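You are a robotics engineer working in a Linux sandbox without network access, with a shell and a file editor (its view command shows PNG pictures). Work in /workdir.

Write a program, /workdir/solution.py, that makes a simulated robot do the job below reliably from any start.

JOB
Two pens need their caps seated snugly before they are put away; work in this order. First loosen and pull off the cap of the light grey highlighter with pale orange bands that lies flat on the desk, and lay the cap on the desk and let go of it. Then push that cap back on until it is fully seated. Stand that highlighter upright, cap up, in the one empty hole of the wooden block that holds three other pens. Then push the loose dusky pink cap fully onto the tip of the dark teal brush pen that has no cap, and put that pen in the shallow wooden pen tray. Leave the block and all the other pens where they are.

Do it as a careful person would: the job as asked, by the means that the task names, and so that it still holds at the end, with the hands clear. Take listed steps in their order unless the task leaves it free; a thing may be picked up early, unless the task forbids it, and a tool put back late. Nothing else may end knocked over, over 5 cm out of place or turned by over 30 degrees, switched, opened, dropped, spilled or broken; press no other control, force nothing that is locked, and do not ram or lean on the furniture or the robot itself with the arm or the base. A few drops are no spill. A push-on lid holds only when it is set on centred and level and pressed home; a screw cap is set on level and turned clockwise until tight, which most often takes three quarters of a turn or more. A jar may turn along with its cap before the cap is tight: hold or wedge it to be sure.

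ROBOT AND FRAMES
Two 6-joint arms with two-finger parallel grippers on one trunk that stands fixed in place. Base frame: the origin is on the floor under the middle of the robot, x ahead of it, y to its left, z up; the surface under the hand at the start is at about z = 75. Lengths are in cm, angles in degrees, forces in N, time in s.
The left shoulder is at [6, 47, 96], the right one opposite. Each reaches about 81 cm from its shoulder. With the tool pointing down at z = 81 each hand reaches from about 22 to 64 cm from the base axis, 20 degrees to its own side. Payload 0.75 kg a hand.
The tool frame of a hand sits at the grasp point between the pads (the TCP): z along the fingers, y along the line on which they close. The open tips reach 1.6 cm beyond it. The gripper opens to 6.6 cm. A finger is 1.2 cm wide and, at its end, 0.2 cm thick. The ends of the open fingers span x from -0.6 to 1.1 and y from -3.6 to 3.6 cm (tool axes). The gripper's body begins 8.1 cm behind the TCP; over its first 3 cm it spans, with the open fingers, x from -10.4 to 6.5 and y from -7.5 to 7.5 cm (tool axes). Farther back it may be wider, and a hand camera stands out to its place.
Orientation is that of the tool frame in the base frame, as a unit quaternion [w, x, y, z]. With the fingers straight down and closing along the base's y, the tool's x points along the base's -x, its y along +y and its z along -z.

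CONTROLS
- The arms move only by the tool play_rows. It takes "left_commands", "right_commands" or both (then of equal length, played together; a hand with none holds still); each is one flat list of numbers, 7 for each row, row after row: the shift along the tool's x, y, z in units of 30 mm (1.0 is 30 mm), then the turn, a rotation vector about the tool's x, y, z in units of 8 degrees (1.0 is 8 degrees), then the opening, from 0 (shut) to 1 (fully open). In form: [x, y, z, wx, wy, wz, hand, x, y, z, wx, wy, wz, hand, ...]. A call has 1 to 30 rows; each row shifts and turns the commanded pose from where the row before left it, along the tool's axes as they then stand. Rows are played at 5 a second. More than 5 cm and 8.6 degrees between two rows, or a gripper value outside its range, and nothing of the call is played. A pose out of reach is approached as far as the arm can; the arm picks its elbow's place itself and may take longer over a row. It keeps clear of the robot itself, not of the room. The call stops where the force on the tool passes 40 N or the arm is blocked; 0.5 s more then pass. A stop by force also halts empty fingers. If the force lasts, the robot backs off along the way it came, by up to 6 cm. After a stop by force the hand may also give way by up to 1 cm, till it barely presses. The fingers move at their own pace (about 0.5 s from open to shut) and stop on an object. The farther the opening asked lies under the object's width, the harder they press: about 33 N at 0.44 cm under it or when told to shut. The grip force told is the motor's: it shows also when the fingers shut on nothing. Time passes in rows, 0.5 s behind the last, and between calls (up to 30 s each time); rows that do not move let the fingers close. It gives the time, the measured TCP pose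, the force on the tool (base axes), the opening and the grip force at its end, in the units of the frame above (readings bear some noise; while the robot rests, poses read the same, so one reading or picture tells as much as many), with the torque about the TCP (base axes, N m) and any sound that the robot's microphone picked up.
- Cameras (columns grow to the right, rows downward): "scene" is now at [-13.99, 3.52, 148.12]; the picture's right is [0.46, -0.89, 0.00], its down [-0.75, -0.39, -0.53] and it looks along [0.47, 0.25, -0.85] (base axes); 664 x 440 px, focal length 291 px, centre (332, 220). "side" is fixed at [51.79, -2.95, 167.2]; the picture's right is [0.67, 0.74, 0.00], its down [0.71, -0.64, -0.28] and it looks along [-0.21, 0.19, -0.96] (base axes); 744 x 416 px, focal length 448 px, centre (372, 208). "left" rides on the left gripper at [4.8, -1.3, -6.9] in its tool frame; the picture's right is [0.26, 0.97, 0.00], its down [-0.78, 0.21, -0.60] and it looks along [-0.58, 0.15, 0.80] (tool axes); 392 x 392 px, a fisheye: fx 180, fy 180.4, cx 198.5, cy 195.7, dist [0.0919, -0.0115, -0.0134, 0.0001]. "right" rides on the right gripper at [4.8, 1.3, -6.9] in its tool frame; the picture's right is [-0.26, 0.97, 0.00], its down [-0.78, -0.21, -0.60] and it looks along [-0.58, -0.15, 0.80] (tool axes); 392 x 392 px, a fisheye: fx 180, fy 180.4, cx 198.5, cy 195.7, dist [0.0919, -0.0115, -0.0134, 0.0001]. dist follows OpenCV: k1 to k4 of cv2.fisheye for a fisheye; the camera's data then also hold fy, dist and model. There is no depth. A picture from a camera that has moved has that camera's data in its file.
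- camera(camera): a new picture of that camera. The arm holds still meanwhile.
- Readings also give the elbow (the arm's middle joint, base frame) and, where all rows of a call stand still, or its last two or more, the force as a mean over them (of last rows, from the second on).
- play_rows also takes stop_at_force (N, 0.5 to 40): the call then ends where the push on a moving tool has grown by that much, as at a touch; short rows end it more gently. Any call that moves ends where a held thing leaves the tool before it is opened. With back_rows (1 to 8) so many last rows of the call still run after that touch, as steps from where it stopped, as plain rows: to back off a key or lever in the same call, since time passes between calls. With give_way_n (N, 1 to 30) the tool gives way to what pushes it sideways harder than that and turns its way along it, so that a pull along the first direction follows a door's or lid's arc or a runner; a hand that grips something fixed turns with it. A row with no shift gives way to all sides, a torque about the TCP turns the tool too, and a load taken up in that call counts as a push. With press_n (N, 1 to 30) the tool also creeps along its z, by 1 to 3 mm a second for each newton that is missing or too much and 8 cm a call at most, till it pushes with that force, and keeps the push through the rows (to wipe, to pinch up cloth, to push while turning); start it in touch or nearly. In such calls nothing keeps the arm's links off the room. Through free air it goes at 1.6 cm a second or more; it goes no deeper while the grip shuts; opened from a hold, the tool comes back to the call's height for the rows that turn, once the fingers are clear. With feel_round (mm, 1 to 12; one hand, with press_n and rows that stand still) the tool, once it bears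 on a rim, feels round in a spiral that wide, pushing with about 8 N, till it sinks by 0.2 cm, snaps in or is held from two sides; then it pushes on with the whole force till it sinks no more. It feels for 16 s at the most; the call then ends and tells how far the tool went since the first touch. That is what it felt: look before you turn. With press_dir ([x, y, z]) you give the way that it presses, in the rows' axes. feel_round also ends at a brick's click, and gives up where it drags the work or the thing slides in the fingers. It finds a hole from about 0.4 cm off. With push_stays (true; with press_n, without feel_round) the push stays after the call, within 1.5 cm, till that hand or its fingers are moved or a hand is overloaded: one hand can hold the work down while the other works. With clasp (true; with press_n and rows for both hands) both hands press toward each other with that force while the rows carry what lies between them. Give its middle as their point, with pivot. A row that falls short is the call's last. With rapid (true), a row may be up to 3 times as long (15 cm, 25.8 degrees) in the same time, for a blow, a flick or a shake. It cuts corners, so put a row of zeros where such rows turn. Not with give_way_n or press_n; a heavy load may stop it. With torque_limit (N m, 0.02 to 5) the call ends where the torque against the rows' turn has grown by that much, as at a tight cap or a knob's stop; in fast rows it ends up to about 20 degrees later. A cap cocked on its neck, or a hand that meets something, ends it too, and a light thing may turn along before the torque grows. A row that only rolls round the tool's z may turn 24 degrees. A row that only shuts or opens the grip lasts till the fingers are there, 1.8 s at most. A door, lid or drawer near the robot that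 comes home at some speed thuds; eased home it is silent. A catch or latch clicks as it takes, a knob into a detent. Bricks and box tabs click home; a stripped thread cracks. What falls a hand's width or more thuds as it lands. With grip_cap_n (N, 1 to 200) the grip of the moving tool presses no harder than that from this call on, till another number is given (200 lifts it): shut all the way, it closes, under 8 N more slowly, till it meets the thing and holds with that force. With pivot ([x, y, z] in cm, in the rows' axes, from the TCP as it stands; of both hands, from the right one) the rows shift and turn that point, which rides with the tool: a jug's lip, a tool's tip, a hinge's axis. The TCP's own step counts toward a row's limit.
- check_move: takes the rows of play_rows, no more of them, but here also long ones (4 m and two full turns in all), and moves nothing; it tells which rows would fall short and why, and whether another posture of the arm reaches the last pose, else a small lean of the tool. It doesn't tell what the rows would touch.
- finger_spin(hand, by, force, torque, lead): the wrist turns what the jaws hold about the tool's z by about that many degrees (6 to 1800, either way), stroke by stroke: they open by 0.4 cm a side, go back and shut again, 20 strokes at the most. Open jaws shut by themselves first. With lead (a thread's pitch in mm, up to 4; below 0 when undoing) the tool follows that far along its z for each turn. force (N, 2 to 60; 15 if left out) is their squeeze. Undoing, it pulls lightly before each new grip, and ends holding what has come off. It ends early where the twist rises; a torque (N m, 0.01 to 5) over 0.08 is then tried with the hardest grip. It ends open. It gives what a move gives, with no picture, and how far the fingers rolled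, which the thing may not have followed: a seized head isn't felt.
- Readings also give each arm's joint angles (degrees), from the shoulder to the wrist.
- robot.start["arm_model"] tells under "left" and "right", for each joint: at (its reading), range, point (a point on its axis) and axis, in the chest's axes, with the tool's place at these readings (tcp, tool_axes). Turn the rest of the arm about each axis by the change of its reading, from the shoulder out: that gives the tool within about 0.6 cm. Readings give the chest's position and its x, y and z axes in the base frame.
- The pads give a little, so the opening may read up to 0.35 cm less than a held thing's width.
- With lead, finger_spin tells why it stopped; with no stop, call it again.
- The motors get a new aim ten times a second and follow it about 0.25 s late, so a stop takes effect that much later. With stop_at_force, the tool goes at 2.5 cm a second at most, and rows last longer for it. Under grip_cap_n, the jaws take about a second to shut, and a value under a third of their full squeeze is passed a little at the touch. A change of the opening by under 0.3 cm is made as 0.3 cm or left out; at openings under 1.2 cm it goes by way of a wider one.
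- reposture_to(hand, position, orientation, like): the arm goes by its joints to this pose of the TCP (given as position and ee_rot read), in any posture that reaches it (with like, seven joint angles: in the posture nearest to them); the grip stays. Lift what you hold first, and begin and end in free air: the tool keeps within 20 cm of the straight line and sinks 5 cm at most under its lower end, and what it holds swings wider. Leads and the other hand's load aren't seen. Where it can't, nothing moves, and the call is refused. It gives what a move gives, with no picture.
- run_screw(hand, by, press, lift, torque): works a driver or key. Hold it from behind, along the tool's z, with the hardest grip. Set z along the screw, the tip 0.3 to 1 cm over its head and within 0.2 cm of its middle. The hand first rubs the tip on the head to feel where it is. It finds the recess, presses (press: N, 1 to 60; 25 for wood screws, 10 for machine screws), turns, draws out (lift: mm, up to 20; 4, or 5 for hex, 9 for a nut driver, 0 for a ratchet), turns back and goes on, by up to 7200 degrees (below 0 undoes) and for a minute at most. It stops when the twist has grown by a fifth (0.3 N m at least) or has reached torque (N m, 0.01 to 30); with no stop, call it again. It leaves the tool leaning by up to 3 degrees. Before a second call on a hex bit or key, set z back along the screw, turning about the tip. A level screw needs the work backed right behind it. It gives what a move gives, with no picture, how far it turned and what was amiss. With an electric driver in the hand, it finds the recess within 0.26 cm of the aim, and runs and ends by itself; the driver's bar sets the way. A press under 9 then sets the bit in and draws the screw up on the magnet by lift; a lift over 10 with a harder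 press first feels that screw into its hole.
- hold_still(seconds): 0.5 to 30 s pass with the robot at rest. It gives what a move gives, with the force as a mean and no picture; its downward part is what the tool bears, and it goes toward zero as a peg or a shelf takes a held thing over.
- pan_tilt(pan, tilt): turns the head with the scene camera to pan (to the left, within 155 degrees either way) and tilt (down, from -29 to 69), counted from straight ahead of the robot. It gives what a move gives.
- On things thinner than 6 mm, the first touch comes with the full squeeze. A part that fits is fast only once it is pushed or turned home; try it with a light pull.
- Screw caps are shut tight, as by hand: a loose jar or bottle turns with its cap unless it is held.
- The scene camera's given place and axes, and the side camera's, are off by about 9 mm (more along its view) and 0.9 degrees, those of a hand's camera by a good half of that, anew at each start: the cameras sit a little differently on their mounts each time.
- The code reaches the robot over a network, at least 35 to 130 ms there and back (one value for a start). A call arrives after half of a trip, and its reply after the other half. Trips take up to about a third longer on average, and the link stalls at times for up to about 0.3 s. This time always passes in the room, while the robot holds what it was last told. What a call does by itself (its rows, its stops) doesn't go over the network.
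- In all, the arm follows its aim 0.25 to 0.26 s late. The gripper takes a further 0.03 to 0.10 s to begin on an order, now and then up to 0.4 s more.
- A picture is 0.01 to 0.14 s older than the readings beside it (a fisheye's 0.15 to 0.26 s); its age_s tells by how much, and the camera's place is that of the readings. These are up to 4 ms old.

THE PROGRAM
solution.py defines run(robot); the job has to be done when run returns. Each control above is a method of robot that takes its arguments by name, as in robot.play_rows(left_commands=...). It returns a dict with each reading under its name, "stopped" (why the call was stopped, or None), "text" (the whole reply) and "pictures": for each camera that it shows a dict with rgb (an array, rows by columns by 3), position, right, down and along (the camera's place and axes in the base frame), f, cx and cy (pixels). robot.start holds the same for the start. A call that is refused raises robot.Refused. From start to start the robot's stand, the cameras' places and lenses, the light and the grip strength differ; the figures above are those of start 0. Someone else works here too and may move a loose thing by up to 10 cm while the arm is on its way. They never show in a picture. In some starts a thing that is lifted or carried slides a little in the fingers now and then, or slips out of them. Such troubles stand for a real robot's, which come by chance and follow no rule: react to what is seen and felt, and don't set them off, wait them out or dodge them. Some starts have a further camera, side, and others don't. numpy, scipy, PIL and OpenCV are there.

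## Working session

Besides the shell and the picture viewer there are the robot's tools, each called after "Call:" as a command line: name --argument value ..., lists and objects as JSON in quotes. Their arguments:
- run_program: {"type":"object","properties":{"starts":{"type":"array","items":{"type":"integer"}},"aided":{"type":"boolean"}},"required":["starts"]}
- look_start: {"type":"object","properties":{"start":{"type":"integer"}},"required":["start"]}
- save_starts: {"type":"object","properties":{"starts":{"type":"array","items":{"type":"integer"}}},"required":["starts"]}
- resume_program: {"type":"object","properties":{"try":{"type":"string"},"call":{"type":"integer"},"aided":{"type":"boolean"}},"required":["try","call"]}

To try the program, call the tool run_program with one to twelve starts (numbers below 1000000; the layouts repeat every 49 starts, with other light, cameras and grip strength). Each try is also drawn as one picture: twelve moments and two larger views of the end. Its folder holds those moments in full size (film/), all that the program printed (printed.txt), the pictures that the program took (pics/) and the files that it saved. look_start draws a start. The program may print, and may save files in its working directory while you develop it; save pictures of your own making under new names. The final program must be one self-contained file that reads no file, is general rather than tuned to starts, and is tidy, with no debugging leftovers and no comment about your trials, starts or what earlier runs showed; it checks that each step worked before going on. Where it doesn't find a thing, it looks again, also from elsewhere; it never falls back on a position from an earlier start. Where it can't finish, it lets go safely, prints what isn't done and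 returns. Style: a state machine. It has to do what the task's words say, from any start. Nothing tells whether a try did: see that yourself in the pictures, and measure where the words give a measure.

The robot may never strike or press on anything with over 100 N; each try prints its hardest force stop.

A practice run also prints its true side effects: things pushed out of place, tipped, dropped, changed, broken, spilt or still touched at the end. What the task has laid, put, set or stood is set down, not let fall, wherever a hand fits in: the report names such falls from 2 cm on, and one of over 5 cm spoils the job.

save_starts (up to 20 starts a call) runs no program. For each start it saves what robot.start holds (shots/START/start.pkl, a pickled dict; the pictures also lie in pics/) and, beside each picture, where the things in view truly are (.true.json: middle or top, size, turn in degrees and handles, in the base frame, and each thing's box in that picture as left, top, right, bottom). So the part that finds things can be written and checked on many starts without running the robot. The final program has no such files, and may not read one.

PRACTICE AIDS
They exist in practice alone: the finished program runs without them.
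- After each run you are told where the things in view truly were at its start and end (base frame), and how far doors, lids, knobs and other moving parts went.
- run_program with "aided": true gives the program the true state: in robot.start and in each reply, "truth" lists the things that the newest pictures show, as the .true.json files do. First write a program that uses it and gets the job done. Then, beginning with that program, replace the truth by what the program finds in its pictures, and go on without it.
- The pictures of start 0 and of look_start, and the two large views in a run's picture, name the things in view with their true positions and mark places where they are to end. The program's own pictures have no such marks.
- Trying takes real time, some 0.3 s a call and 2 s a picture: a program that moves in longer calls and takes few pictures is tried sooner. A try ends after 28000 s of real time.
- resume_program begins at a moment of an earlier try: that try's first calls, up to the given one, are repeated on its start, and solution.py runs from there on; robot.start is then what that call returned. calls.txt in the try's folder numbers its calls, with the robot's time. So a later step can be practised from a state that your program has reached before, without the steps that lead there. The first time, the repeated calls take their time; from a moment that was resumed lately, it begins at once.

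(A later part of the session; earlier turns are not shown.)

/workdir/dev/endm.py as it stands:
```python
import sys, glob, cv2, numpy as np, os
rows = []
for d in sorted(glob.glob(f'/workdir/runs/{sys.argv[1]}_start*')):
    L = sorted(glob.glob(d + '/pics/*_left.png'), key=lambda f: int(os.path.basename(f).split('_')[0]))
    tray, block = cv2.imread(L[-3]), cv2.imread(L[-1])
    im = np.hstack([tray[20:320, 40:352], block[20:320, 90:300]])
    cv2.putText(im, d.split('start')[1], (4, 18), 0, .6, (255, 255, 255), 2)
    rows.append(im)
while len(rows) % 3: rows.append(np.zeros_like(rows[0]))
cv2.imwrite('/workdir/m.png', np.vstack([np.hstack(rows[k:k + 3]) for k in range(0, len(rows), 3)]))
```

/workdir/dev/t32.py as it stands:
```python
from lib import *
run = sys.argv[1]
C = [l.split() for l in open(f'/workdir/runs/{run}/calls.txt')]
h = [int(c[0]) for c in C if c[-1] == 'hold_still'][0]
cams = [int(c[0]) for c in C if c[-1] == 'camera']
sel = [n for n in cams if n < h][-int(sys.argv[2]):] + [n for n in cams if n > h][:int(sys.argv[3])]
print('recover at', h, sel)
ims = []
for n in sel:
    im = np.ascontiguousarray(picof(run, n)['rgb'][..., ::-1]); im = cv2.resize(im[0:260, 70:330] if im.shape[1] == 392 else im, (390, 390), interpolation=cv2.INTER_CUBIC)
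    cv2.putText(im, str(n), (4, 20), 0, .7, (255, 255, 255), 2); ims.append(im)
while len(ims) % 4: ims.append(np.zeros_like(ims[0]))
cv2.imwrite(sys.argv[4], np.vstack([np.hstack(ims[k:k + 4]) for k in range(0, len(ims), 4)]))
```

View /workdir/m.png

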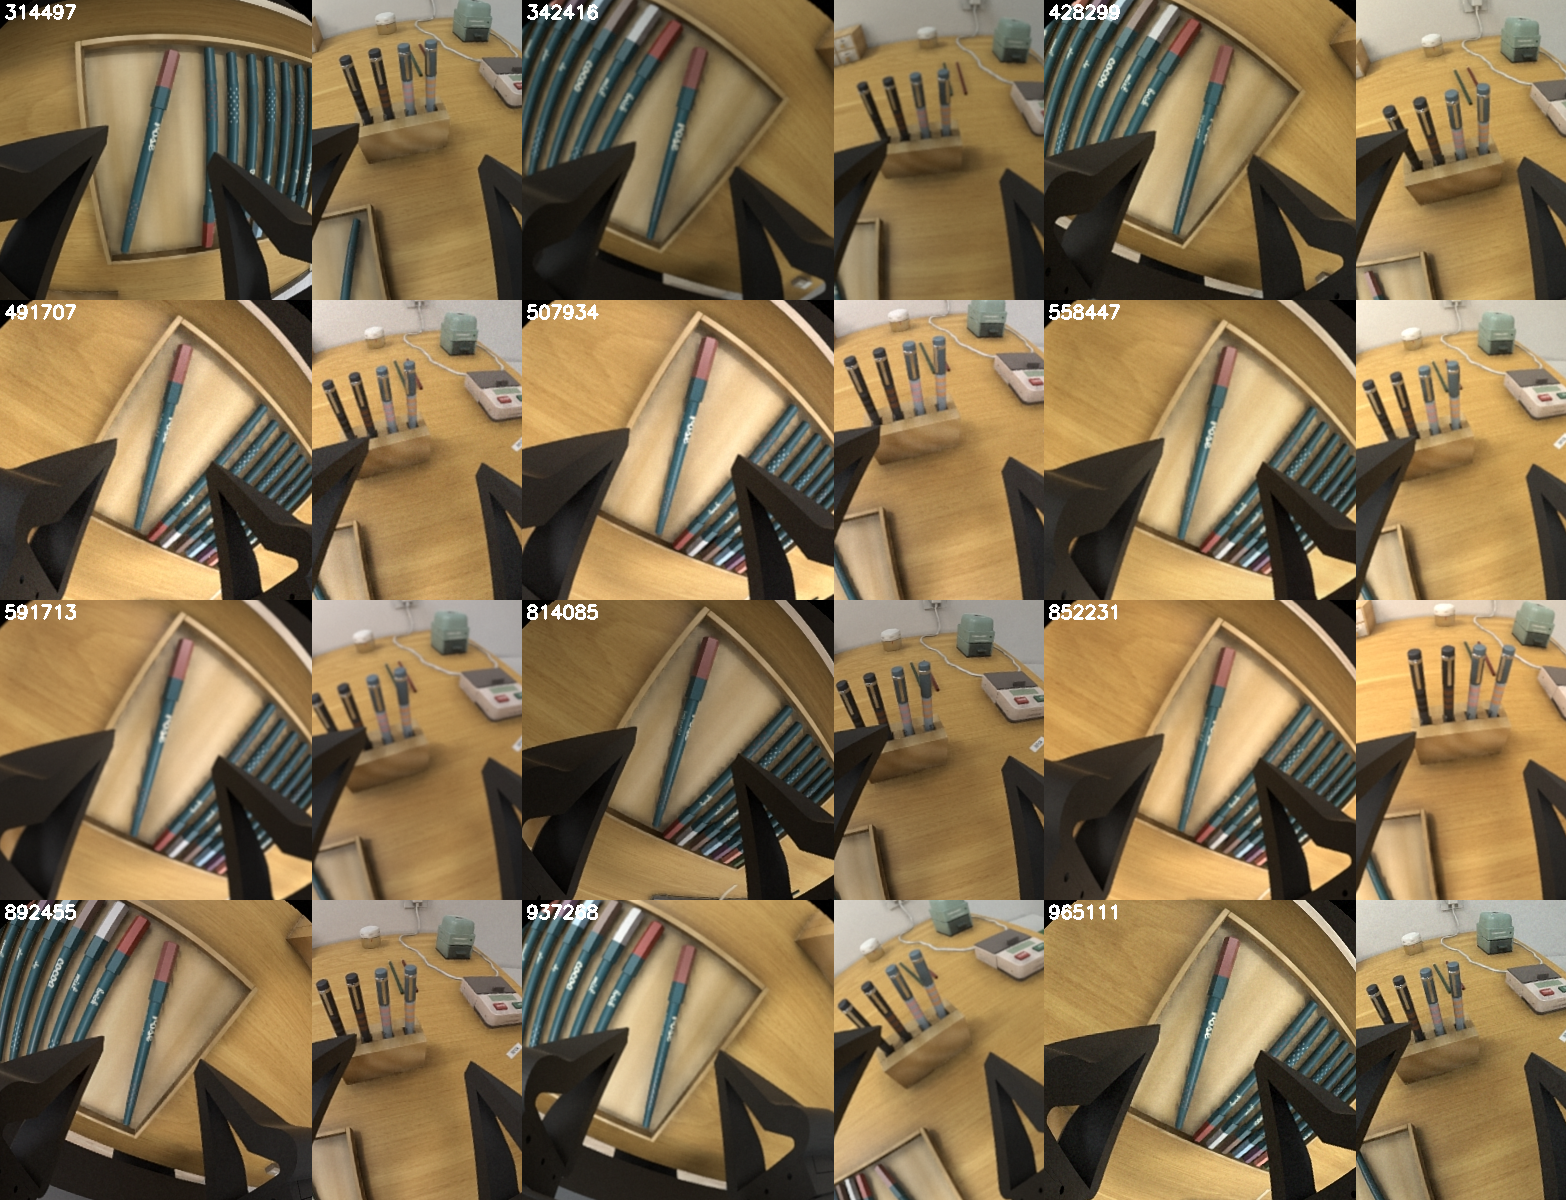

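View /workdir/runs/051_start937268/film.png

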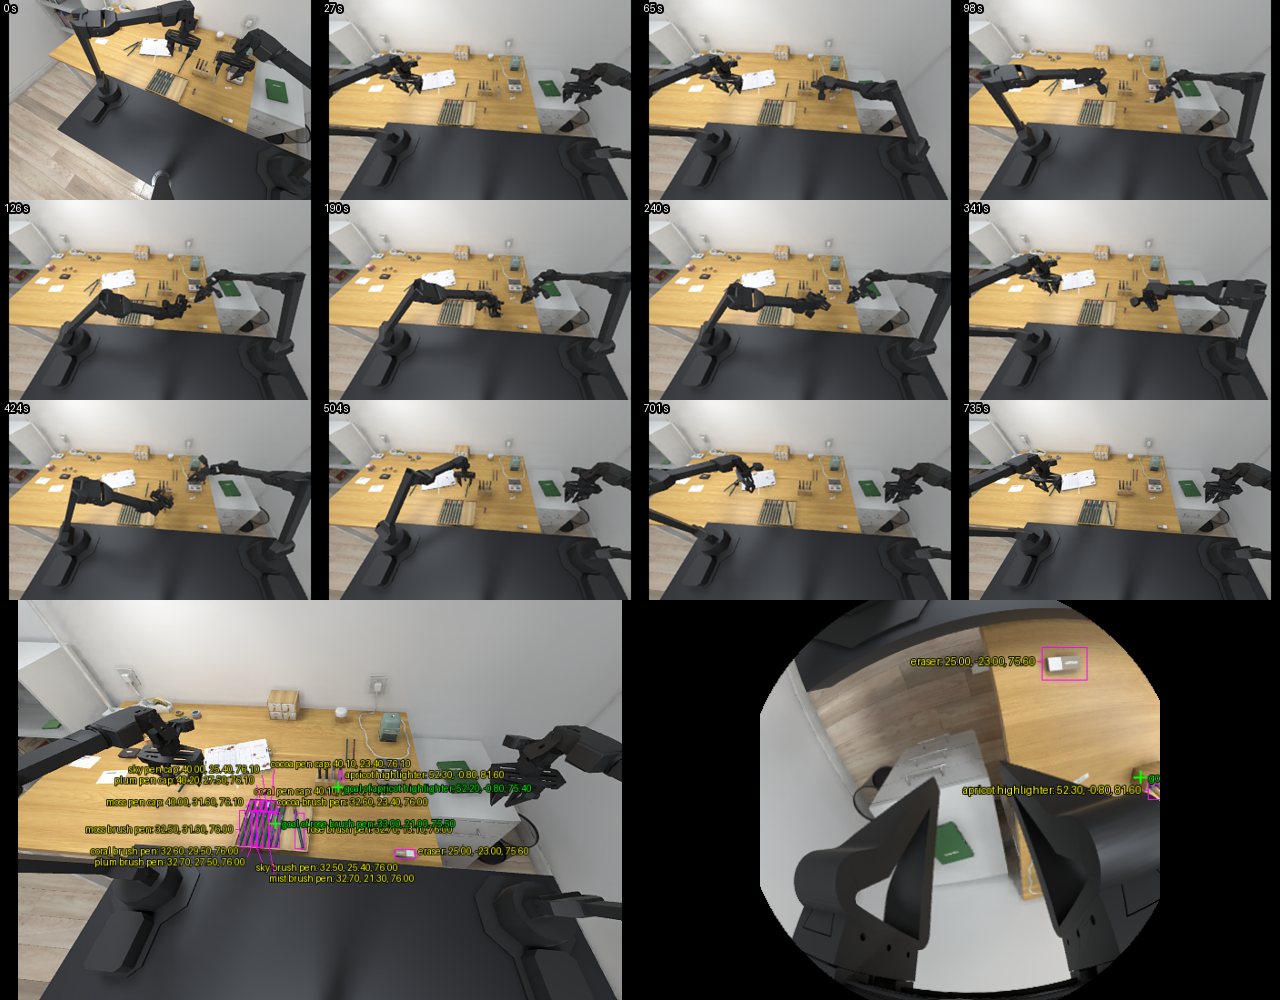

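Call:
run_program --starts '[533231,661750,123170,620454,404031,884184,733106,454183,814782,127950,654922,25808]'

```text
start 533231: the program ran to its end; ended at 674 s after 323 calls; force stops 0; side effects: none; picture: runs/052_start533231/film.png
truly, at the start (base frame, cm): apricot highlighter middle [54.2, -13.0, 75.6], turned -90.0 degrees; marker stand's hole top [52.0, -5.9, 75.4], turned -90.0 degrees; rose brush pen middle [54.0, 13.0, 75.5], turned -90.0 degrees; pen tray top [33.0, 16.0, 75.5], turned -90.0 degrees; blush highlighter cap middle [51.9, -3.3, 87.2], turned 0.0 degrees; sepia fineliner cap middle [51.9, -0.7, 87.2], turned 0.0 degrees; black fineliner cap middle [51.9, 1.9, 87.2], turned 0.0 degrees; rose pen cap middle [35.6, -3.0, 75.6], turned -90.0 degrees; blush highlighter middle [52.0, -3.3, 81.6], turned 0.0 degrees; sepia fineliner middle [52.0, -0.7, 81.6], turned 0.0 degrees; black fineliner middle [52.0, 1.9, 81.6], turned 0.0 degrees; marker stand middle [52.0, -2.0, 77.9], turned -90.0 degrees; mist brush pen middle [32.7, 16.3, 76.0], turned -90.0 degrees; cocoa brush pen middle [32.6, 18.4, 76.0], turned -90.0 degrees; brick brush pen middle [32.5, 14.3, 76.0], turned -90.0 degrees; sky brush pen middle [32.5, 20.4, 76.0], turned -90.0 degrees
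truly, at the end (base frame, cm): apricot highlighter middle [52.1, -6.0, 81.6], turned -60.0 degrees; marker stand's hole top [52.0, -5.9, 75.4], turned -90.0 degrees; rose brush pen middle [33.2, 8.8, 76.1], turned -71.0 degrees; pen tray top [33.0, 16.0, 75.5], turned -90.0 degrees; eraser middle [25.0, -28.0, 75.6], turned -90.0 degrees; moss brush pen middle [32.5, 26.6, 76.0], turned -90.0 degrees; coral brush pen middle [32.6, 24.5, 76.0], turned -90.0 degrees; moss pen cap middle [40.0, 26.6, 76.1], turned -90.0 degrees; plum brush pen middle [32.7, 22.5, 76.0], turned -90.0 degrees; coral pen cap middle [40.1, 24.5, 76.1], turned -90.0 degrees; sky brush pen middle [32.5, 20.4, 76.0], turned -90.0 degrees; plum pen cap middle [40.2, 22.5, 76.1], turned -90.0 degrees; bookmark ribbon middle [51.9, 36.1, 75.1], its own corners [[55.2, 36.6, 75.6], [55.0, 37.4, 75.6], [48.6, 35.6, 75.0], [48.9, 34.8, 75.0]], 100% lying open; cocoa brush pen middle [32.6, 18.4, 76.0], turned -90.0 degrees; sky pen cap middle [40.0, 20.4, 76.1], turned -90.0 degrees; cocoa pen cap middle [40.1, 18.4, 76.1], turned -90.0 degrees
truly, parts that move: print key slides from 0 (shut) to 2 (open) mm: -0 at the start, -0 to -0 on the way, -0 at the end; label printer's power key slides from 0 (shut) to 2 (open) mm: -0 at the start, -0 to -0 on the way, -0 at the end; cassette flap turns from 0 (shut) to 110 (open) degrees: -0 at the start, -0 to -0 on the way, -0 at the end

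start 661750: the program ran to its end; ended at 652 s after 311 calls; force stops 0; side effects: none; picture: runs/052_start661750/film.png
truly, at the start (base frame, cm): apricot highlighter middle [54.2, -8.0, 75.6], turned -90.0 degrees; marker stand's hole top [52.0, -0.9, 75.4], turned -90.0 degrees; rose brush pen middle [54.1, 18.0, 75.5], turned -90.0 degrees; pen tray top [33.0, 21.0, 75.5], turned -90.0 degrees; blush highlighter cap middle [51.9, 1.7, 87.2], turned 0.0 degrees; sepia fineliner cap middle [51.9, 4.3, 87.2], turned 0.0 degrees; black fineliner cap middle [51.9, 6.9, 87.2], turned 0.0 degrees; rose pen cap middle [35.6, 2.0, 75.6], turned -90.0 degrees; blush highlighter middle [52.0, 1.7, 81.6], turned 0.0 degrees; sepia fineliner middle [52.0, 4.3, 81.6], turned 0.0 degrees; brick brush pen middle [32.5, 19.3, 76.0], turned -90.0 degrees; black fineliner middle [52.0, 6.9, 81.6], turned 0.0 degrees; mist brush pen middle [32.7, 21.3, 76.0], turned -90.0 degrees; cocoa brush pen middle [32.6, 23.4, 76.0], turned -90.0 degrees; eraser middle [25.0, -23.0, 75.6], turned -90.0 degrees; marker stand middle [52.0, 3.0, 77.9], turned -90.0 degrees
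truly, at the end (base frame, cm): apricot highlighter middle [52.4, -0.8, 81.6], turned -22.0 degrees; marker stand's hole top [52.3, -0.9, 75.4], turned -88.0 degrees; rose brush pen middle [33.5, 13.5, 76.1], turned -72.0 degrees; pen tray top [33.0, 21.0, 75.5], turned -90.0 degrees; moss brush pen middle [32.5, 31.6, 76.0], turned -90.0 degrees; coral brush pen middle [32.6, 29.5, 76.0], turned -90.0 degrees; moss pen cap middle [40.0, 31.6, 76.1], turned -90.0 degrees; plum brush pen middle [32.7, 27.5, 76.0], turned -90.0 degrees; coral pen cap middle [40.1, 29.5, 76.1], turned -90.0 degrees; sky brush pen middle [32.5, 25.4, 76.0], turned -90.0 degrees; plum pen cap middle [40.2, 27.5, 76.1], turned -90.0 degrees; cocoa brush pen middle [32.6, 23.4, 76.0], turned -90.0 degrees; sky pen cap middle [40.0, 25.4, 76.1], turned -90.0 degrees; eraser middle [25.0, -23.0, 75.6], turned -90.0 degrees; mist brush pen middle [32.7, 21.3, 76.0], turned -90.0 degrees; cocoa pen cap middle [40.1, 23.4, 76.1], turned -90.0 degrees
truly, parts that move: print key slides from 0 (shut) to 2 (open) mm: -0 at the start, -0 to -0 on the way, -0 at the end; label printer's power key slides from 0 (shut) to 2 (open) mm: -0 at the start, -0 to -0 on the way, -0 at the end; cassette flap turns from 0 (shut) to 110 (open) degrees: -0 at the start, -0 to -0 on the way, -0 at the end

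start 123170: the program ran to its end; ended at 736 s after 363 calls; force stops 0; side effects: none; picture: runs/052_start123170/film.png
truly, at the start (base frame, cm): apricot highlighter middle [54.2, -8.0, 75.6], turned -90.0 degrees; marker stand's hole top [52.0, -0.9, 75.4], turned -90.0 degrees; rose brush pen middle [54.1, 18.0, 75.5], turned -90.0 degrees; pen tray top [33.0, 21.0, 75.5], turned -90.0 degrees; cocoa pen cap middle [40.1, 23.4, 76.1], turned -90.0 degrees; mist pen cap middle [40.2, 21.3, 76.1], turned -90.0 degrees; mist brush pen middle [32.7, 21.3, 76.0], turned -90.0 degrees; cocoa brush pen middle [32.6, 23.4, 76.0], turned -90.0 degrees; brick pen cap middle [40.0, 19.3, 76.1], turned -90.0 degrees; sky pen cap middle [40.0, 25.4, 76.1], turned -90.0 degrees; brick brush pen middle [32.5, 19.3, 76.0], turned -90.0 degrees; sky brush pen middle [32.5, 25.4, 76.0], turned -90.0 degrees; plum pen cap middle [40.2, 27.5, 76.1], turned -90.0 degrees; pen tray middle [33.0, 21.0, 75.8], turned -90.0 degrees; plum brush pen middle [32.7, 27.5, 76.0], turned -90.0 degrees; black fineliner cap middle [51.9, 6.9, 87.2], turned 0.0 degrees
truly, at the end (base frame, cm): apricot highlighter middle [51.7, -1.0, 81.6], turned -95.0 degrees; marker stand's hole top [51.7, -0.9, 75.4], turned -92.0 degrees; rose brush pen middle [33.5, 14.1, 76.1], turned -70.0 degrees; pen tray top [33.0, 21.0, 75.5], turned -90.0 degrees; moss brush pen middle [32.5, 31.6, 76.0], turned -90.0 degrees; coral brush pen middle [32.6, 29.5, 76.0], turned -90.0 degrees; moss pen cap middle [40.0, 31.6, 76.1], turned -90.0 degrees; plum brush pen middle [32.7, 27.5, 76.0], turned -90.0 degrees; coral pen cap middle [40.1, 29.5, 76.1], turned -90.0 degrees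; sky brush pen middle [32.5, 25.4, 76.0], turned -90.0 degrees; plum pen cap middle [40.2, 27.5, 76.1], turned -90.0 degrees; cocoa brush pen middle [32.6, 23.4, 76.0], turned -90.0 degrees; sky pen cap middle [40.0, 25.4, 76.1], turned -90.0 degrees; eraser middle [25.0, -23.0, 75.6], turned -90.0 degrees; mist brush pen middle [32.7, 21.3, 76.0], turned -90.0 degrees; cocoa pen cap middle [40.1, 23.4, 76.1], turned -90.0 degrees
truly, parts that move: print key slides from 0 (shut) to 2 (open) mm: -0 at the start, -0 to -0 on the way, -0 at the end; label printer's power key slides from 0 (shut) to 2 (open) mm: -0 at the start, -0 to -0 on the way, -0 at the end; cassette flap turns from 0 (shut) to 110 (open) degrees: -0 at the start, -0 to -0 on the way, -0 at the end

start 620454: the program ran to its end; ended at 668 s after 332 calls; force stops 0; side effects: none; picture: runs/052_start620454/film.png
truly, at the start (base frame, cm): apricot highlighter middle [54.2, -13.0, 75.6], turned -90.0 degrees; marker stand's hole top [52.0, -5.9, 75.4], turned -90.0 degrees; rose brush pen middle [54.0, 13.0, 75.5], turned -90.0 degrees; pen tray top [33.0, 16.0, 75.5], turned -90.0 degrees; blush highlighter cap middle [51.9, -3.3, 87.2], turned 0.0 degrees; sepia fineliner cap middle [51.9, -0.7, 87.2], turned 0.0 degrees; brick brush pen middle [32.5, 14.3, 76.0], turned -90.0 degrees; mist brush pen middle [32.7, 16.3, 76.0], turned -90.0 degrees; cocoa brush pen middle [32.6, 18.4, 76.0], turned -90.0 degrees; black fineliner cap middle [51.9, 1.9, 87.2], turned 0.0 degrees; sky brush pen middle [32.5, 20.4, 76.0], turned -90.0 degrees; pen tray middle [33.0, 16.0, 75.8], turned -90.0 degrees; rose pen cap middle [35.6, -3.0, 75.6], turned -90.0 degrees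; plum brush pen middle [32.7, 22.5, 76.0], turned -90.0 degrees; eraser middle [25.0, -28.0, 75.6], turned -90.0 degrees; coral brush pen middle [32.6, 24.5, 76.0], turned -90.0 degrees
truly, at the end (base frame, cm): apricot highlighter middle [52.4, -5.9, 81.6], turned -11.0 degrees; marker stand's hole top [52.3, -5.9, 75.4], turned -88.0 degrees; rose brush pen middle [33.6, 8.8, 76.1], turned -72.0 degrees; pen tray top [33.0, 16.0, 75.5], turned -90.0 degrees; eraser middle [25.0, -28.0, 75.6], turned -90.0 degrees; moss brush pen middle [32.5, 26.6, 76.0], turned -90.0 degrees; coral brush pen middle [32.6, 24.5, 76.0], turned -90.0 degrees; moss pen cap middle [40.0, 26.6, 76.1], turned -90.0 degrees; plum brush pen middle [32.7, 22.5, 76.0], turned -90.0 degrees; coral pen cap middle [40.1, 24.5, 76.1], turned -90.0 degrees; sky brush pen middle [32.5, 20.4, 76.0], turned -90.0 degrees; plum pen cap middle [40.2, 22.5, 76.1], turned -90.0 degrees; cocoa brush pen middle [32.6, 18.4, 76.0], turned -90.0 degrees; bookmark ribbon middle [51.9, 36.1, 75.1], its own corners [[55.2, 36.6, 75.6], [55.0, 37.4, 75.6], [48.6, 35.6, 75.0], [48.9, 34.8, 75.0]], 100% lying open; sky pen cap middle [40.0, 20.4, 76.1], turned -90.0 degrees; mist brush pen middle [32.7, 16.3, 76.0], turned -90.0 degrees
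truly, parts that move: print key slides from 0 (shut) to 2 (open) mm: -0 at the start, -0 to -0 on the way, -0 at the end; label printer's power key slides from 0 (shut) to 2 (open) mm: -0 at the start, -0 to -0 on the way, -0 at the end; cassette flap turns from 0 (shut) to 110 (open) degrees: -0 at the start, -0 to -0 on the way, -0 at the end

start 404031: the program ran to its end; ended at 678 s after 311 calls; force stops 0; side effects: none; picture: runs/052_start404031/film.png
truly, at the start (base frame, cm): apricot highlighter middle [54.2, -8.0, 75.6], turned -90.0 degrees; marker stand's hole top [52.0, -0.9, 75.4], turned -90.0 degrees; rose brush pen middle [54.1, 18.0, 75.5], turned -90.0 degrees; pen tray top [33.0, 21.0, 75.5], turned -90.0 degrees; black fineliner cap middle [51.9, 6.9, 87.2], turned 0.0 degrees; mist pen cap middle [40.2, 21.3, 76.1], turned -90.0 degrees; cocoa pen cap middle [40.1, 23.4, 76.1], turned -90.0 degrees; brick pen cap middle [40.0, 19.3, 76.1], turned -90.0 degrees; blush highlighter cap middle [51.9, 1.7, 87.2], turned 0.0 degrees; sepia fineliner cap middle [51.9, 4.3, 87.2], turned 0.0 degrees; sky pen cap middle [40.0, 25.4, 76.1], turned -90.0 degrees; plum pen cap middle [40.2, 27.5, 76.1], turned -90.0 degrees; mist brush pen middle [32.7, 21.3, 76.0], turned -90.0 degrees; cocoa brush pen middle [32.6, 23.4, 76.0], turned -90.0 degrees; brick brush pen middle [32.5, 19.3, 76.0], turned -90.0 degrees; coral pen cap middle [40.1, 29.5, 76.1], turned -90.0 degrees
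truly, at the end (base frame, cm): apricot highlighter middle [52.0, -1.0, 81.6], turned -94.0 degrees; marker stand's hole top [52.0, -1.0, 75.4], turned -90.0 degrees; rose brush pen middle [32.8, 13.3, 76.1], turned 109.0 degrees; pen tray top [33.0, 21.0, 75.5], turned -90.0 degrees; moss brush pen middle [32.5, 31.6, 76.0], turned -90.0 degrees; coral brush pen middle [32.6, 29.5, 76.0], turned -90.0 degrees; plum brush pen middle [32.7, 27.5, 76.0], turned -90.0 degrees; moss pen cap middle [40.0, 31.6, 76.1], turned -90.0 degrees; coral pen cap middle [40.1, 29.5, 76.1], turned -90.0 degrees; sky brush pen middle [32.5, 25.4, 76.0], turned -90.0 degrees; plum pen cap middle [40.2, 27.5, 76.1], turned -90.0 degrees; cocoa brush pen middle [32.6, 23.4, 76.0], turned -90.0 degrees; sky pen cap middle [40.0, 25.4, 76.1], turned -90.0 degrees; eraser middle [25.0, -23.0, 75.6], turned -90.0 degrees; mist brush pen middle [32.7, 21.3, 76.0], turned -90.0 degrees; cocoa pen cap middle [40.1, 23.4, 76.1], turned -90.0 degrees
truly, parts that move: print key slides from 0 (shut) to 2 (open) mm: -0 at the start, -0 to -0 on the way, -0 at the end; label printer's power key slides from 0 (shut) to 2 (open) mm: -0 at the start, -0 to -0 on the way, -0 at the end; cassette flap turns from 0 (shut) to 110 (open) degrees: -0 at the start, -0 to -0 on the way, -0 at the end

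start 884184: the program ran to its end; ended at 703 s after 323 calls; force stops 0; side effects: none; picture: runs/052_start884184/film.png
truly, at the start (base frame, cm): apricot highlighter middle [54.2, -8.0, 75.6], turned -90.0 degrees; marker stand's hole top [52.0, -0.9, 75.4], turned -90.0 degrees; rose brush pen middle [54.1, 18.0, 75.5], turned -90.0 degrees; pen tray top [33.0, 21.0, 75.5], turned -90.0 degrees; blush highlighter cap middle [51.9, 1.7, 87.2], turned 0.0 degrees; sepia fineliner cap middle [51.9, 4.3, 87.2], turned 0.0 degrees; black fineliner cap middle [51.9, 6.9, 87.2], turned 0.0 degrees; rose pen cap middle [35.6, 2.0, 75.6], turned -90.0 degrees; brick brush pen middle [32.5, 19.3, 76.0], turned -90.0 degrees; blush highlighter middle [52.0, 1.7, 81.6], turned 0.0 degrees; mist brush pen middle [32.7, 21.3, 76.0], turned -90.0 degrees; cocoa brush pen middle [32.6, 23.4, 76.0], turned -90.0 degrees; pen tray middle [33.0, 21.0, 75.8], turned -90.0 degrees; sepia fineliner middle [52.0, 4.3, 81.6], turned 0.0 degrees; brick pen cap middle [40.0, 19.3, 76.1], turned -90.0 degrees; sky brush pen middle [32.5, 25.4, 76.0], turned -90.0 degrees
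truly, at the end (base frame, cm): apricot highlighter middle [52.2, -0.8, 81.6], turned -60.0 degrees; marker stand's hole top [52.1, -0.9, 75.4], turned -89.0 degrees; rose brush pen middle [32.5, 13.2, 76.1], turned 108.0 degrees; pen tray top [33.0, 21.0, 75.5], turned -90.0 degrees; moss brush pen middle [32.5, 31.6, 76.0], turned -90.0 degrees; coral brush pen middle [32.6, 29.5, 76.0], turned -90.0 degrees; moss pen cap middle [40.0, 31.6, 76.1], turned -90.0 degrees; plum brush pen middle [32.7, 27.5, 76.0], turned -90.0 degrees; coral pen cap middle [40.1, 29.5, 76.1], turned -90.0 degrees; sky brush pen middle [32.5, 25.4, 76.0], turned -90.0 degrees; plum pen cap middle [40.2, 27.5, 76.1], turned -90.0 degrees; cocoa brush pen middle [32.6, 23.4, 76.0], turned -90.0 degrees; sky pen cap middle [40.0, 25.4, 76.1], turned -90.0 degrees; eraser middle [25.0, -23.0, 75.6], turned -90.0 degrees; mist brush pen middle [32.7, 21.3, 76.0], turned -90.0 degrees; cocoa pen cap middle [40.1, 23.4, 76.1], turned -90.0 degrees
truly, parts that move: print key slides from 0 (shut) to 2 (open) mm: -0 at the start, -0 to -0 on the way, -0 at the end; label printer's power key slides from 0 (shut) to 2 (open) mm: -0 at the start, -0 to -0 on the way, -0 at the end; cassette flap turns from 0 (shut) to 110 (open) degrees: -0 at the start, -0 to -0 on the way, -0 at the end

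start 733106: the program ran to its end; ended at 668 s after 308 calls; force stops 0; side effects: none; picture: runs/052_start733106/film.png
truly, at the start (base frame, cm): apricot highlighter middle [54.2, -8.0, 75.6], turned -90.0 degrees; marker stand's hole top [52.0, -0.9, 75.4], turned -90.0 degrees; rose brush pen middle [54.0, 18.0, 75.5], turned -90.0 degrees; pen tray top [33.0, 21.0, 75.5], turned -90.0 degrees; plum pen cap middle [40.2, 27.5, 76.1], turned -90.0 degrees; coral pen cap middle [40.1, 29.5, 76.1], turned -90.0 degrees; sky pen cap middle [40.0, 25.4, 76.1], turned -90.0 degrees; moss pen cap middle [40.0, 31.6, 76.1], turned -90.0 degrees; cocoa pen cap middle [40.1, 23.4, 76.1], turned -90.0 degrees; mist pen cap middle [40.2, 21.3, 76.1], turned -90.0 degrees; black fineliner cap middle [51.9, 6.9, 87.2], turned 0.0 degrees; brick pen cap middle [40.0, 19.3, 76.1], turned -90.0 degrees; plum brush pen middle [32.7, 27.5, 76.0], turned -90.0 degrees; coral brush pen middle [32.6, 29.5, 76.0], turned -90.0 degrees; sky brush pen middle [32.5, 25.4, 76.0], turned -90.0 degrees; moss brush pen middle [32.5, 31.6, 76.0], turned -90.0 degrees
truly, at the end (base frame, cm): apricot highlighter middle [52.2, -1.0, 81.6], turned -37.0 degrees; marker stand's hole top [52.3, -0.9, 75.4], turned -88.0 degrees; rose brush pen middle [33.6, 13.5, 76.1], turned -109.0 degrees; pen tray top [33.0, 21.0, 75.5], turned -90.0 degrees; moss brush pen middle [32.5, 31.6, 76.0], turned -90.0 degrees; coral brush pen middle [32.6, 29.5, 76.0], turned -90.0 degrees; plum brush pen middle [32.7, 27.5, 76.0], turned -90.0 degrees; moss pen cap middle [40.0, 31.6, 76.1], turned -90.0 degrees; coral pen cap middle [40.1, 29.5, 76.1], turned -90.0 degrees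; sky brush pen middle [32.5, 25.4, 76.0], turned -90.0 degrees; plum pen cap middle [40.2, 27.5, 76.1], turned -90.0 degrees; cocoa brush pen middle [32.6, 23.4, 76.0], turned -90.0 degrees; sky pen cap middle [40.0, 25.4, 76.1], turned -90.0 degrees; eraser middle [25.0, -23.0, 75.6], turned -90.0 degrees; mist brush pen middle [32.7, 21.3, 76.0], turned -90.0 degrees; cocoa pen cap middle [40.1, 23.4, 76.1], turned -90.0 degrees
truly, parts that move: print key slides from 0 (shut) to 2 (open) mm: -0 at the start, -0 to -0 on the way, -0 at the end; label printer's power key slides from 0 (shut) to 2 (open) mm: -0 at the start, -0 to -0 on the way, -0 at the end; cassette flap turns from 0 (shut) to 110 (open) degrees: -0 at the start, -0 to -0 on the way, -0 at the end

start 454183: the program ran to its end; ended at 729 s after 352 calls; force stops 0; side effects: none; picture: runs/052_start454183/film.png
truly, at the start (base frame, cm): apricot highlighter middle [54.2, -8.0, 75.6], turned -90.0 degrees; marker stand's hole top [52.0, -0.9, 75.4], turned -90.0 degrees; rose brush pen middle [54.0, 18.0, 75.5], turned -90.0 degrees; pen tray top [33.0, 21.0, 75.5], turned -90.0 degrees; black fineliner cap middle [51.9, 6.9, 87.2], turned 0.0 degrees; cocoa pen cap middle [40.1, 23.4, 76.1], turned -90.0 degrees; sky pen cap middle [40.0, 25.4, 76.1], turned -90.0 degrees; mist pen cap middle [40.2, 21.3, 76.1], turned -90.0 degrees; plum pen cap middle [40.2, 27.5, 76.1], turned -90.0 degrees; brick pen cap middle [40.0, 19.3, 76.1], turned -90.0 degrees; cocoa brush pen middle [32.6, 23.4, 76.0], turned -90.0 degrees; coral pen cap middle [40.1, 29.5, 76.1], turned -90.0 degrees; sky brush pen middle [32.5, 25.4, 76.0], turned -90.0 degrees; sepia fineliner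 cap middle [51.9, 4.3, 87.2], turned 0.0 degrees; mist brush pen middle [32.7, 21.3, 76.0], turned -90.0 degrees; plum brush pen middle [32.7, 27.5, 76.0], turned -90.0 degrees
truly, at the end (base frame, cm): apricot highlighter middle [51.9, -0.9, 81.6], turned -7.0 degrees; marker stand's hole top [51.8, -0.9, 75.4], turned -91.0 degrees; rose brush pen middle [33.8, 13.3, 76.1], turned -72.0 degrees; pen tray top [33.0, 21.0, 75.5], turned -90.0 degrees; moss brush pen middle [32.5, 31.6, 76.0], turned -90.0 degrees; coral brush pen middle [32.6, 29.5, 76.0], turned -90.0 degrees; moss pen cap middle [40.0, 31.6, 76.1], turned -90.0 degrees; plum brush pen middle [32.7, 27.5, 76.0], turned -90.0 degrees; coral pen cap middle [40.1, 29.5, 76.1], turned -90.0 degrees; sky brush pen middle [32.5, 25.4, 76.0], turned -90.0 degrees; plum pen cap middle [40.2, 27.5, 76.1], turned -90.0 degrees; cocoa brush pen middle [32.6, 23.4, 76.0], turned -90.0 degrees; sky pen cap middle [40.0, 25.4, 76.1], turned -90.0 degrees; mist brush pen middle [32.7, 21.3, 76.0], turned -90.0 degrees; eraser middle [25.0, -23.0, 75.6], turned -90.0 degrees; cocoa pen cap middle [40.1, 23.4, 76.1], turned -90.0 degrees
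truly, parts that move: print key slides from 0 (shut) to 2 (open) mm: -0 at the start, -0 to -0 on the way, -0 at the end; label printer's power key slides from 0 (shut) to 2 (open) mm: -0 at the start, -0 to -0 on the way, -0 at the end; cassette flap turns from 0 (shut) to 110 (open) degrees: -0 at the start, -0 to -0 on the way, -0 at the end

start 814782: the program ran to its end; ended at 778 s after 366 calls; force stops 1, the hardest at 40 N; side effects: none; picture: runs/052_start814782/film.png
truly, at the start (base frame, cm): apricot highlighter middle [54.2, -13.0, 75.6], turned -90.0 degrees; marker stand's hole top [52.0, -5.9, 75.4], turned -90.0 degrees; rose brush pen middle [54.0, 13.0, 75.5], turned -90.0 degrees; pen tray top [33.0, 16.0, 75.5], turned -90.0 degrees; mist pen cap middle [40.2, 16.3, 76.1], turned -90.0 degrees; cocoa pen cap middle [40.1, 18.4, 76.1], turned -90.0 degrees; brick pen cap middle [40.0, 14.3, 76.1], turned -90.0 degrees; sky pen cap middle [40.0, 20.4, 76.1], turned -90.0 degrees; blush highlighter cap middle [51.9, -3.3, 87.2], turned 0.0 degrees; plum pen cap middle [40.2, 22.5, 76.1], turned -90.0 degrees; mist brush pen middle [32.7, 16.3, 76.0], turned -90.0 degrees; cocoa brush pen middle [32.6, 18.4, 76.0], turned -90.0 degrees; brick brush pen middle [32.5, 14.3, 76.0], turned -90.0 degrees; sky brush pen middle [32.5, 20.4, 76.0], turned -90.0 degrees; pen tray middle [33.0, 16.0, 75.8], turned -90.0 degrees; coral pen cap middle [40.1, 24.5, 76.1], turned -90.0 degrees
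truly, at the end (base frame, cm): apricot highlighter middle [52.5, -5.9, 81.6], turned 2.0 degrees; marker stand's hole top [52.4, -5.8, 75.4], turned -88.0 degrees; rose brush pen middle [33.6, 8.7, 76.1], turned -72.0 degrees; pen tray top [33.0, 16.0, 75.5], turned -90.0 degrees; moss brush pen middle [32.5, 26.6, 76.0], turned -90.0 degrees; eraser middle [25.0, -28.0, 75.6], turned -90.0 degrees; coral brush pen middle [32.6, 24.5, 76.0], turned -90.0 degrees; moss pen cap middle [40.0, 26.6, 76.1], turned -90.0 degrees; plum brush pen middle [32.7, 22.5, 76.0], turned -90.0 degrees; coral pen cap middle [40.1, 24.5, 76.1], turned -90.0 degrees; sky brush pen middle [32.5, 20.4, 76.0], turned -90.0 degrees; plum pen cap middle [40.2, 22.5, 76.1], turned -90.0 degrees; cocoa brush pen middle [32.6, 18.4, 76.0], turned -90.0 degrees; sky pen cap middle [40.0, 20.4, 76.1], turned -90.0 degrees; bookmark ribbon middle [51.9, 36.1, 75.1], its own corners [[55.2, 36.6, 75.6], [55.0, 37.4, 75.6], [48.6, 35.6, 75.0], [48.9, 34.8, 75.0]], 100% lying open; mist brush pen middle [32.7, 16.3, 76.0], turned -90.0 degrees
truly, parts that move: label printer's power key slides from 0 (shut) to 2 (open) mm: -0 at the start, -0 to -0 on the way, -0 at the end; print key slides from 0 (shut) to 2 (open) mm: -0 at the start, -0 to -0 on the way, -0 at the end; cassette flap turns from 0 (shut) to 110 (open) degrees: -0 at the start, -0 to -0 on the way, -0 at the end
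cap_brush: a move ended early: stopped in row 9 (left hand): the force on the tool passed its limit at 40 N (the readings are from after the stop); the commanded pose is now the measured one

start 127950: the program ran to its end; ended at 784 s after 366 calls; force stops 0; side effects: none; picture: runs/052_start127950/film.png
truly, at the start (base frame, cm): apricot highlighter middle [54.2, -8.0, 75.6], turned -90.0 degrees; marker stand's hole top [52.0, -0.9, 75.4], turned -90.0 degrees; rose brush pen middle [54.0, 18.0, 75.5], turned -90.0 degrees; pen tray top [33.0, 21.0, 75.5], turned -90.0 degrees; black fineliner cap middle [51.9, 6.9, 87.2], turned 0.0 degrees; brick brush pen middle [32.5, 19.3, 76.0], turned -90.0 degrees; sepia fineliner cap middle [51.9, 4.3, 87.2], turned 0.0 degrees; mist brush pen middle [32.7, 21.3, 76.0], turned -90.0 degrees; cocoa brush pen middle [32.6, 23.4, 76.0], turned -90.0 degrees; pen tray middle [33.0, 21.0, 75.8], turned -90.0 degrees; brick pen cap middle [40.0, 19.3, 76.1], turned -90.0 degrees; blush highlighter cap middle [51.9, 1.7, 87.2], turned 0.0 degrees; sky brush pen middle [32.5, 25.4, 76.0], turned -90.0 degrees; mist pen cap middle [40.2, 21.3, 76.1], turned -90.0 degrees; cocoa pen cap middle [40.1, 23.4, 76.1], turned -90.0 degrees; plum brush pen middle [32.7, 27.5, 76.0], turned -90.0 degrees
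truly, at the end (base frame, cm): apricot highlighter middle [52.0, -1.0, 81.6], turned -13.0 degrees; marker stand's hole top [52.1, -0.9, 75.4], turned -90.0 degrees; rose brush pen middle [32.5, 13.5, 76.1], turned 108.0 degrees; pen tray top [33.0, 21.0, 75.5], turned -90.0 degrees; moss brush pen middle [32.5, 31.6, 76.0], turned -90.0 degrees; coral brush pen middle [32.6, 29.5, 76.0], turned -90.0 degrees; moss pen cap middle [40.0, 31.6, 76.1], turned -90.0 degrees; plum brush pen middle [32.7, 27.5, 76.0], turned -90.0 degrees; coral pen cap middle [40.1, 29.5, 76.1], turned -90.0 degrees; sky brush pen middle [32.5, 25.4, 76.0], turned -90.0 degrees; plum pen cap middle [40.2, 27.5, 76.1], turned -90.0 degrees; cocoa brush pen middle [32.6, 23.4, 76.0], turned -90.0 degrees; sky pen cap middle [40.0, 25.4, 76.1], turned -90.0 degrees; eraser middle [24.9, -23.1, 75.6], turned -89.0 degrees; mist brush pen middle [32.7, 21.3, 76.0], turned -90.0 degrees; cocoa pen cap middle [40.1, 23.4, 76.1], turned -90.0 degrees
truly, parts that move: print key slides from 0 (shut) to 2 (open) mm: -0 at the start, -0 to -0 on the way, -0 at the end; label printer's power key slides from 0 (shut) to 2 (open) mm: -0 at the start, -0 to -0 on the way, -0 at the end; cassette flap turns from 0 (shut) to 110 (open) degrees: -0 at the start, -0 to -0 on the way, -0 at the end
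cap_brush: the pink cap slipped out of the fingers

start 654922: the program ran to its end; ended at 694 s after 332 calls; force stops 0; side effects: none; picture: runs/052_start654922/film.png
truly, at the start (base frame, cm): apricot highlighter middle [54.2, -8.0, 75.6], turned -90.0 degrees; marker stand's hole top [52.0, -0.9, 75.4], turned -90.0 degrees; rose brush pen middle [54.1, 18.0, 75.5], turned -90.0 degrees; pen tray top [33.0, 21.0, 75.5], turned -90.0 degrees; blush highlighter cap middle [51.9, 1.7, 87.2], turned 0.0 degrees; sepia fineliner cap middle [51.9, 4.3, 87.2], turned 0.0 degrees; black fineliner cap middle [51.9, 6.9, 87.2], turned 0.0 degrees; rose pen cap middle [35.6, 2.0, 75.6], turned -90.0 degrees; blush highlighter middle [52.0, 1.7, 81.6], turned 0.0 degrees; sepia fineliner middle [52.0, 4.3, 81.6], turned 0.0 degrees; coral pen cap middle [40.1, 29.5, 76.1], turned -90.0 degrees; moss pen cap middle [40.0, 31.6, 76.1], turned -90.0 degrees; plum pen cap middle [40.2, 27.5, 76.1], turned -90.0 degrees; sky pen cap middle [40.0, 25.4, 76.1], turned -90.0 degrees; cocoa pen cap middle [40.1, 23.4, 76.1], turned -90.0 degrees; black fineliner middle [52.0, 6.9, 81.6], turned 0.0 degrees
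truly, at the end (base frame, cm): apricot highlighter middle [52.2, -1.1, 81.6], turned -42.0 degrees; marker stand's hole top [52.2, -1.0, 75.4], turned -89.0 degrees; rose brush pen middle [33.5, 13.7, 76.1], turned -72.0 degrees; pen tray top [33.0, 21.0, 75.5], turned -90.0 degrees; moss brush pen middle [32.5, 31.6, 76.0], turned -90.0 degrees; coral brush pen middle [32.6, 29.5, 76.0], turned -90.0 degrees; moss pen cap middle [40.0, 31.6, 76.1], turned -90.0 degrees; plum brush pen middle [32.7, 27.5, 76.0], turned -90.0 degrees; coral pen cap middle [40.1, 29.5, 76.1], turned -90.0 degrees; sky brush pen middle [32.5, 25.4, 76.0], turned -90.0 degrees; plum pen cap middle [40.2, 27.5, 76.1], turned -90.0 degrees; cocoa brush pen middle [32.6, 23.4, 76.0], turned -90.0 degrees; sky pen cap middle [40.0, 25.4, 76.1], turned -90.0 degrees; eraser middle [25.0, -23.0, 75.6], turned -90.0 degrees; mist brush pen middle [32.7, 21.3, 76.0], turned -90.0 degrees; cocoa pen cap middle [40.1, 23.4, 76.1], turned -90.0 degrees
truly, parts that move: print key slides from 0 (shut) to 2 (open) mm: -0 at the start, -0 to -0 on the way, -0 at the end; label printer's power key slides from 0 (shut) to 2 (open) mm: -0 at the start, -0 to -0 on the way, -0 at the end; cassette flap turns from 0 (shut) to 110 (open) degrees: -0 at the start, -0 to -0 on the way, -0 at the end

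start 25808: the program ran to its end; ended at 677 s after 306 calls; force stops 0; side effects: none; picture: runs/052_start25808/film.png
truly, at the start (base frame, cm): apricot highlighter middle [54.2, -8.0, 75.6], turned -90.0 degrees; marker stand's hole top [52.0, -0.9, 75.4], turned -90.0 degrees; rose brush pen middle [54.1, 18.0, 75.5], turned -90.0 degrees; pen tray top [33.0, 21.0, 75.5], turned -90.0 degrees; cocoa brush pen middle [32.6, 23.4, 76.0], turned -90.0 degrees; mist brush pen middle [32.7, 21.3, 76.0], turned -90.0 degrees; sky brush pen middle [32.5, 25.4, 76.0], turned -90.0 degrees; black fineliner cap middle [51.9, 6.9, 87.2], turned 0.0 degrees; brick brush pen middle [32.5, 19.3, 76.0], turned -90.0 degrees; cocoa pen cap middle [40.1, 23.4, 76.1], turned -90.0 degrees; mist pen cap middle [40.2, 21.3, 76.1], turned -90.0 degrees; sky pen cap middle [40.0, 25.4, 76.1], turned -90.0 degrees; plum brush pen middle [32.7, 27.5, 76.0], turned -90.0 degrees; brick pen cap middle [40.0, 19.3, 76.1], turned -90.0 degrees; pen tray middle [33.0, 21.0, 75.8], turned -90.0 degrees; plum pen cap middle [40.2, 27.5, 76.1], turned -90.0 degrees
truly, at the end (base frame, cm): apricot highlighter middle [52.1, -1.0, 81.6], turned -62.0 degrees; marker stand's hole top [52.0, -0.9, 75.4], turned -90.0 degrees; rose brush pen middle [33.6, 13.0, 76.1], turned -107.0 degrees; pen tray top [33.0, 21.0, 75.5], turned -90.0 degrees; moss brush pen middle [32.5, 31.6, 76.0], turned -90.0 degrees; coral brush pen middle [32.6, 29.5, 76.0], turned -90.0 degrees; moss pen cap middle [40.0, 31.6, 76.1], turned -90.0 degrees; plum brush pen middle [32.7, 27.5, 76.0], turned -90.0 degrees; coral pen cap middle [40.1, 29.5, 76.1], turned -90.0 degrees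; sky brush pen middle [32.5, 25.4, 76.0], turned -90.0 degrees; plum pen cap middle [40.2, 27.5, 76.1], turned -90.0 degrees; cocoa brush pen middle [32.6, 23.4, 76.0], turned -90.0 degrees; sky pen cap middle [40.0, 25.4, 76.1], turned -90.0 degrees; eraser middle [25.0, -23.0, 75.6], turned -90.0 degrees; mist brush pen middle [32.7, 21.3, 76.0], turned -90.0 degrees; cocoa pen cap middle [40.1, 23.4, 76.1], turned -90.0 degrees
truly, parts that move: print key slides from 0 (shut) to 2 (open) mm: -0 at the start, -0 to -0 on the way, -0 at the end; label printer's power key slides from 0 (shut) to 2 (open) mm: -0 at the start, -0 to -0 on the way, -0 at the end; cassette flap turns from 0 (shut) to 110 (open) degrees: -0 at the start, -0 to -0 on the way, -0 at the end
```

```bash
cd /workdir/dev; export OMP_NUM_THREADS=1; cmp ../solution.py final_v5.py && echo "solution is final_v5"; python endm.py 052; for s in 814782 127950; do echo $s; grep -n hold_still -B8 -A2 /workdir/runs/052_start$s/calls.txt | head -12 | awk '{printf "%s %s %s | ", $1,$2,$4} END {print ""}'; done; python t32.py 052_start814782 4 4 /workdir/m1.png; python t32.py 052_start127950 4 8 /workdir/m2.png
```

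```text
solution is final_v5
814782
237-237 511.5 play_rows | 238-238 514.5 play_rows | 239-239 514.6 camera | 240-240 516.9 play_rows | 241-241 518.7 play_rows | 242-242 521.0 play_rows | 243-243 521.9 reposture_to | 244-244 522.8 reposture_to | 245:245 523.9 hold_still | 246-246 526.8 play_rows | 247-247 532.0 play_rows | 
127950
228-228 465.6 camera | 229-229 472.8 play_rows | 230-230 479.5 play_rows | 231-231 482.9 play_rows | 232-232 489.6 play_rows | 233-233 493.8 play_rows | 234-234 494.6 reposture_to | 235-235 495.4 reposture_to | 236:236 496.6 hold_still | 237-237 498.6 play_rows | 238-238 501.4 play_rows | 
recover at 245 [228, 232, 236, 239, 249, 252, 254, 258]
recover at 236 [215, 218, 222, 228, 254, 258, 260, 263, 266, 272, 276, 279]
```

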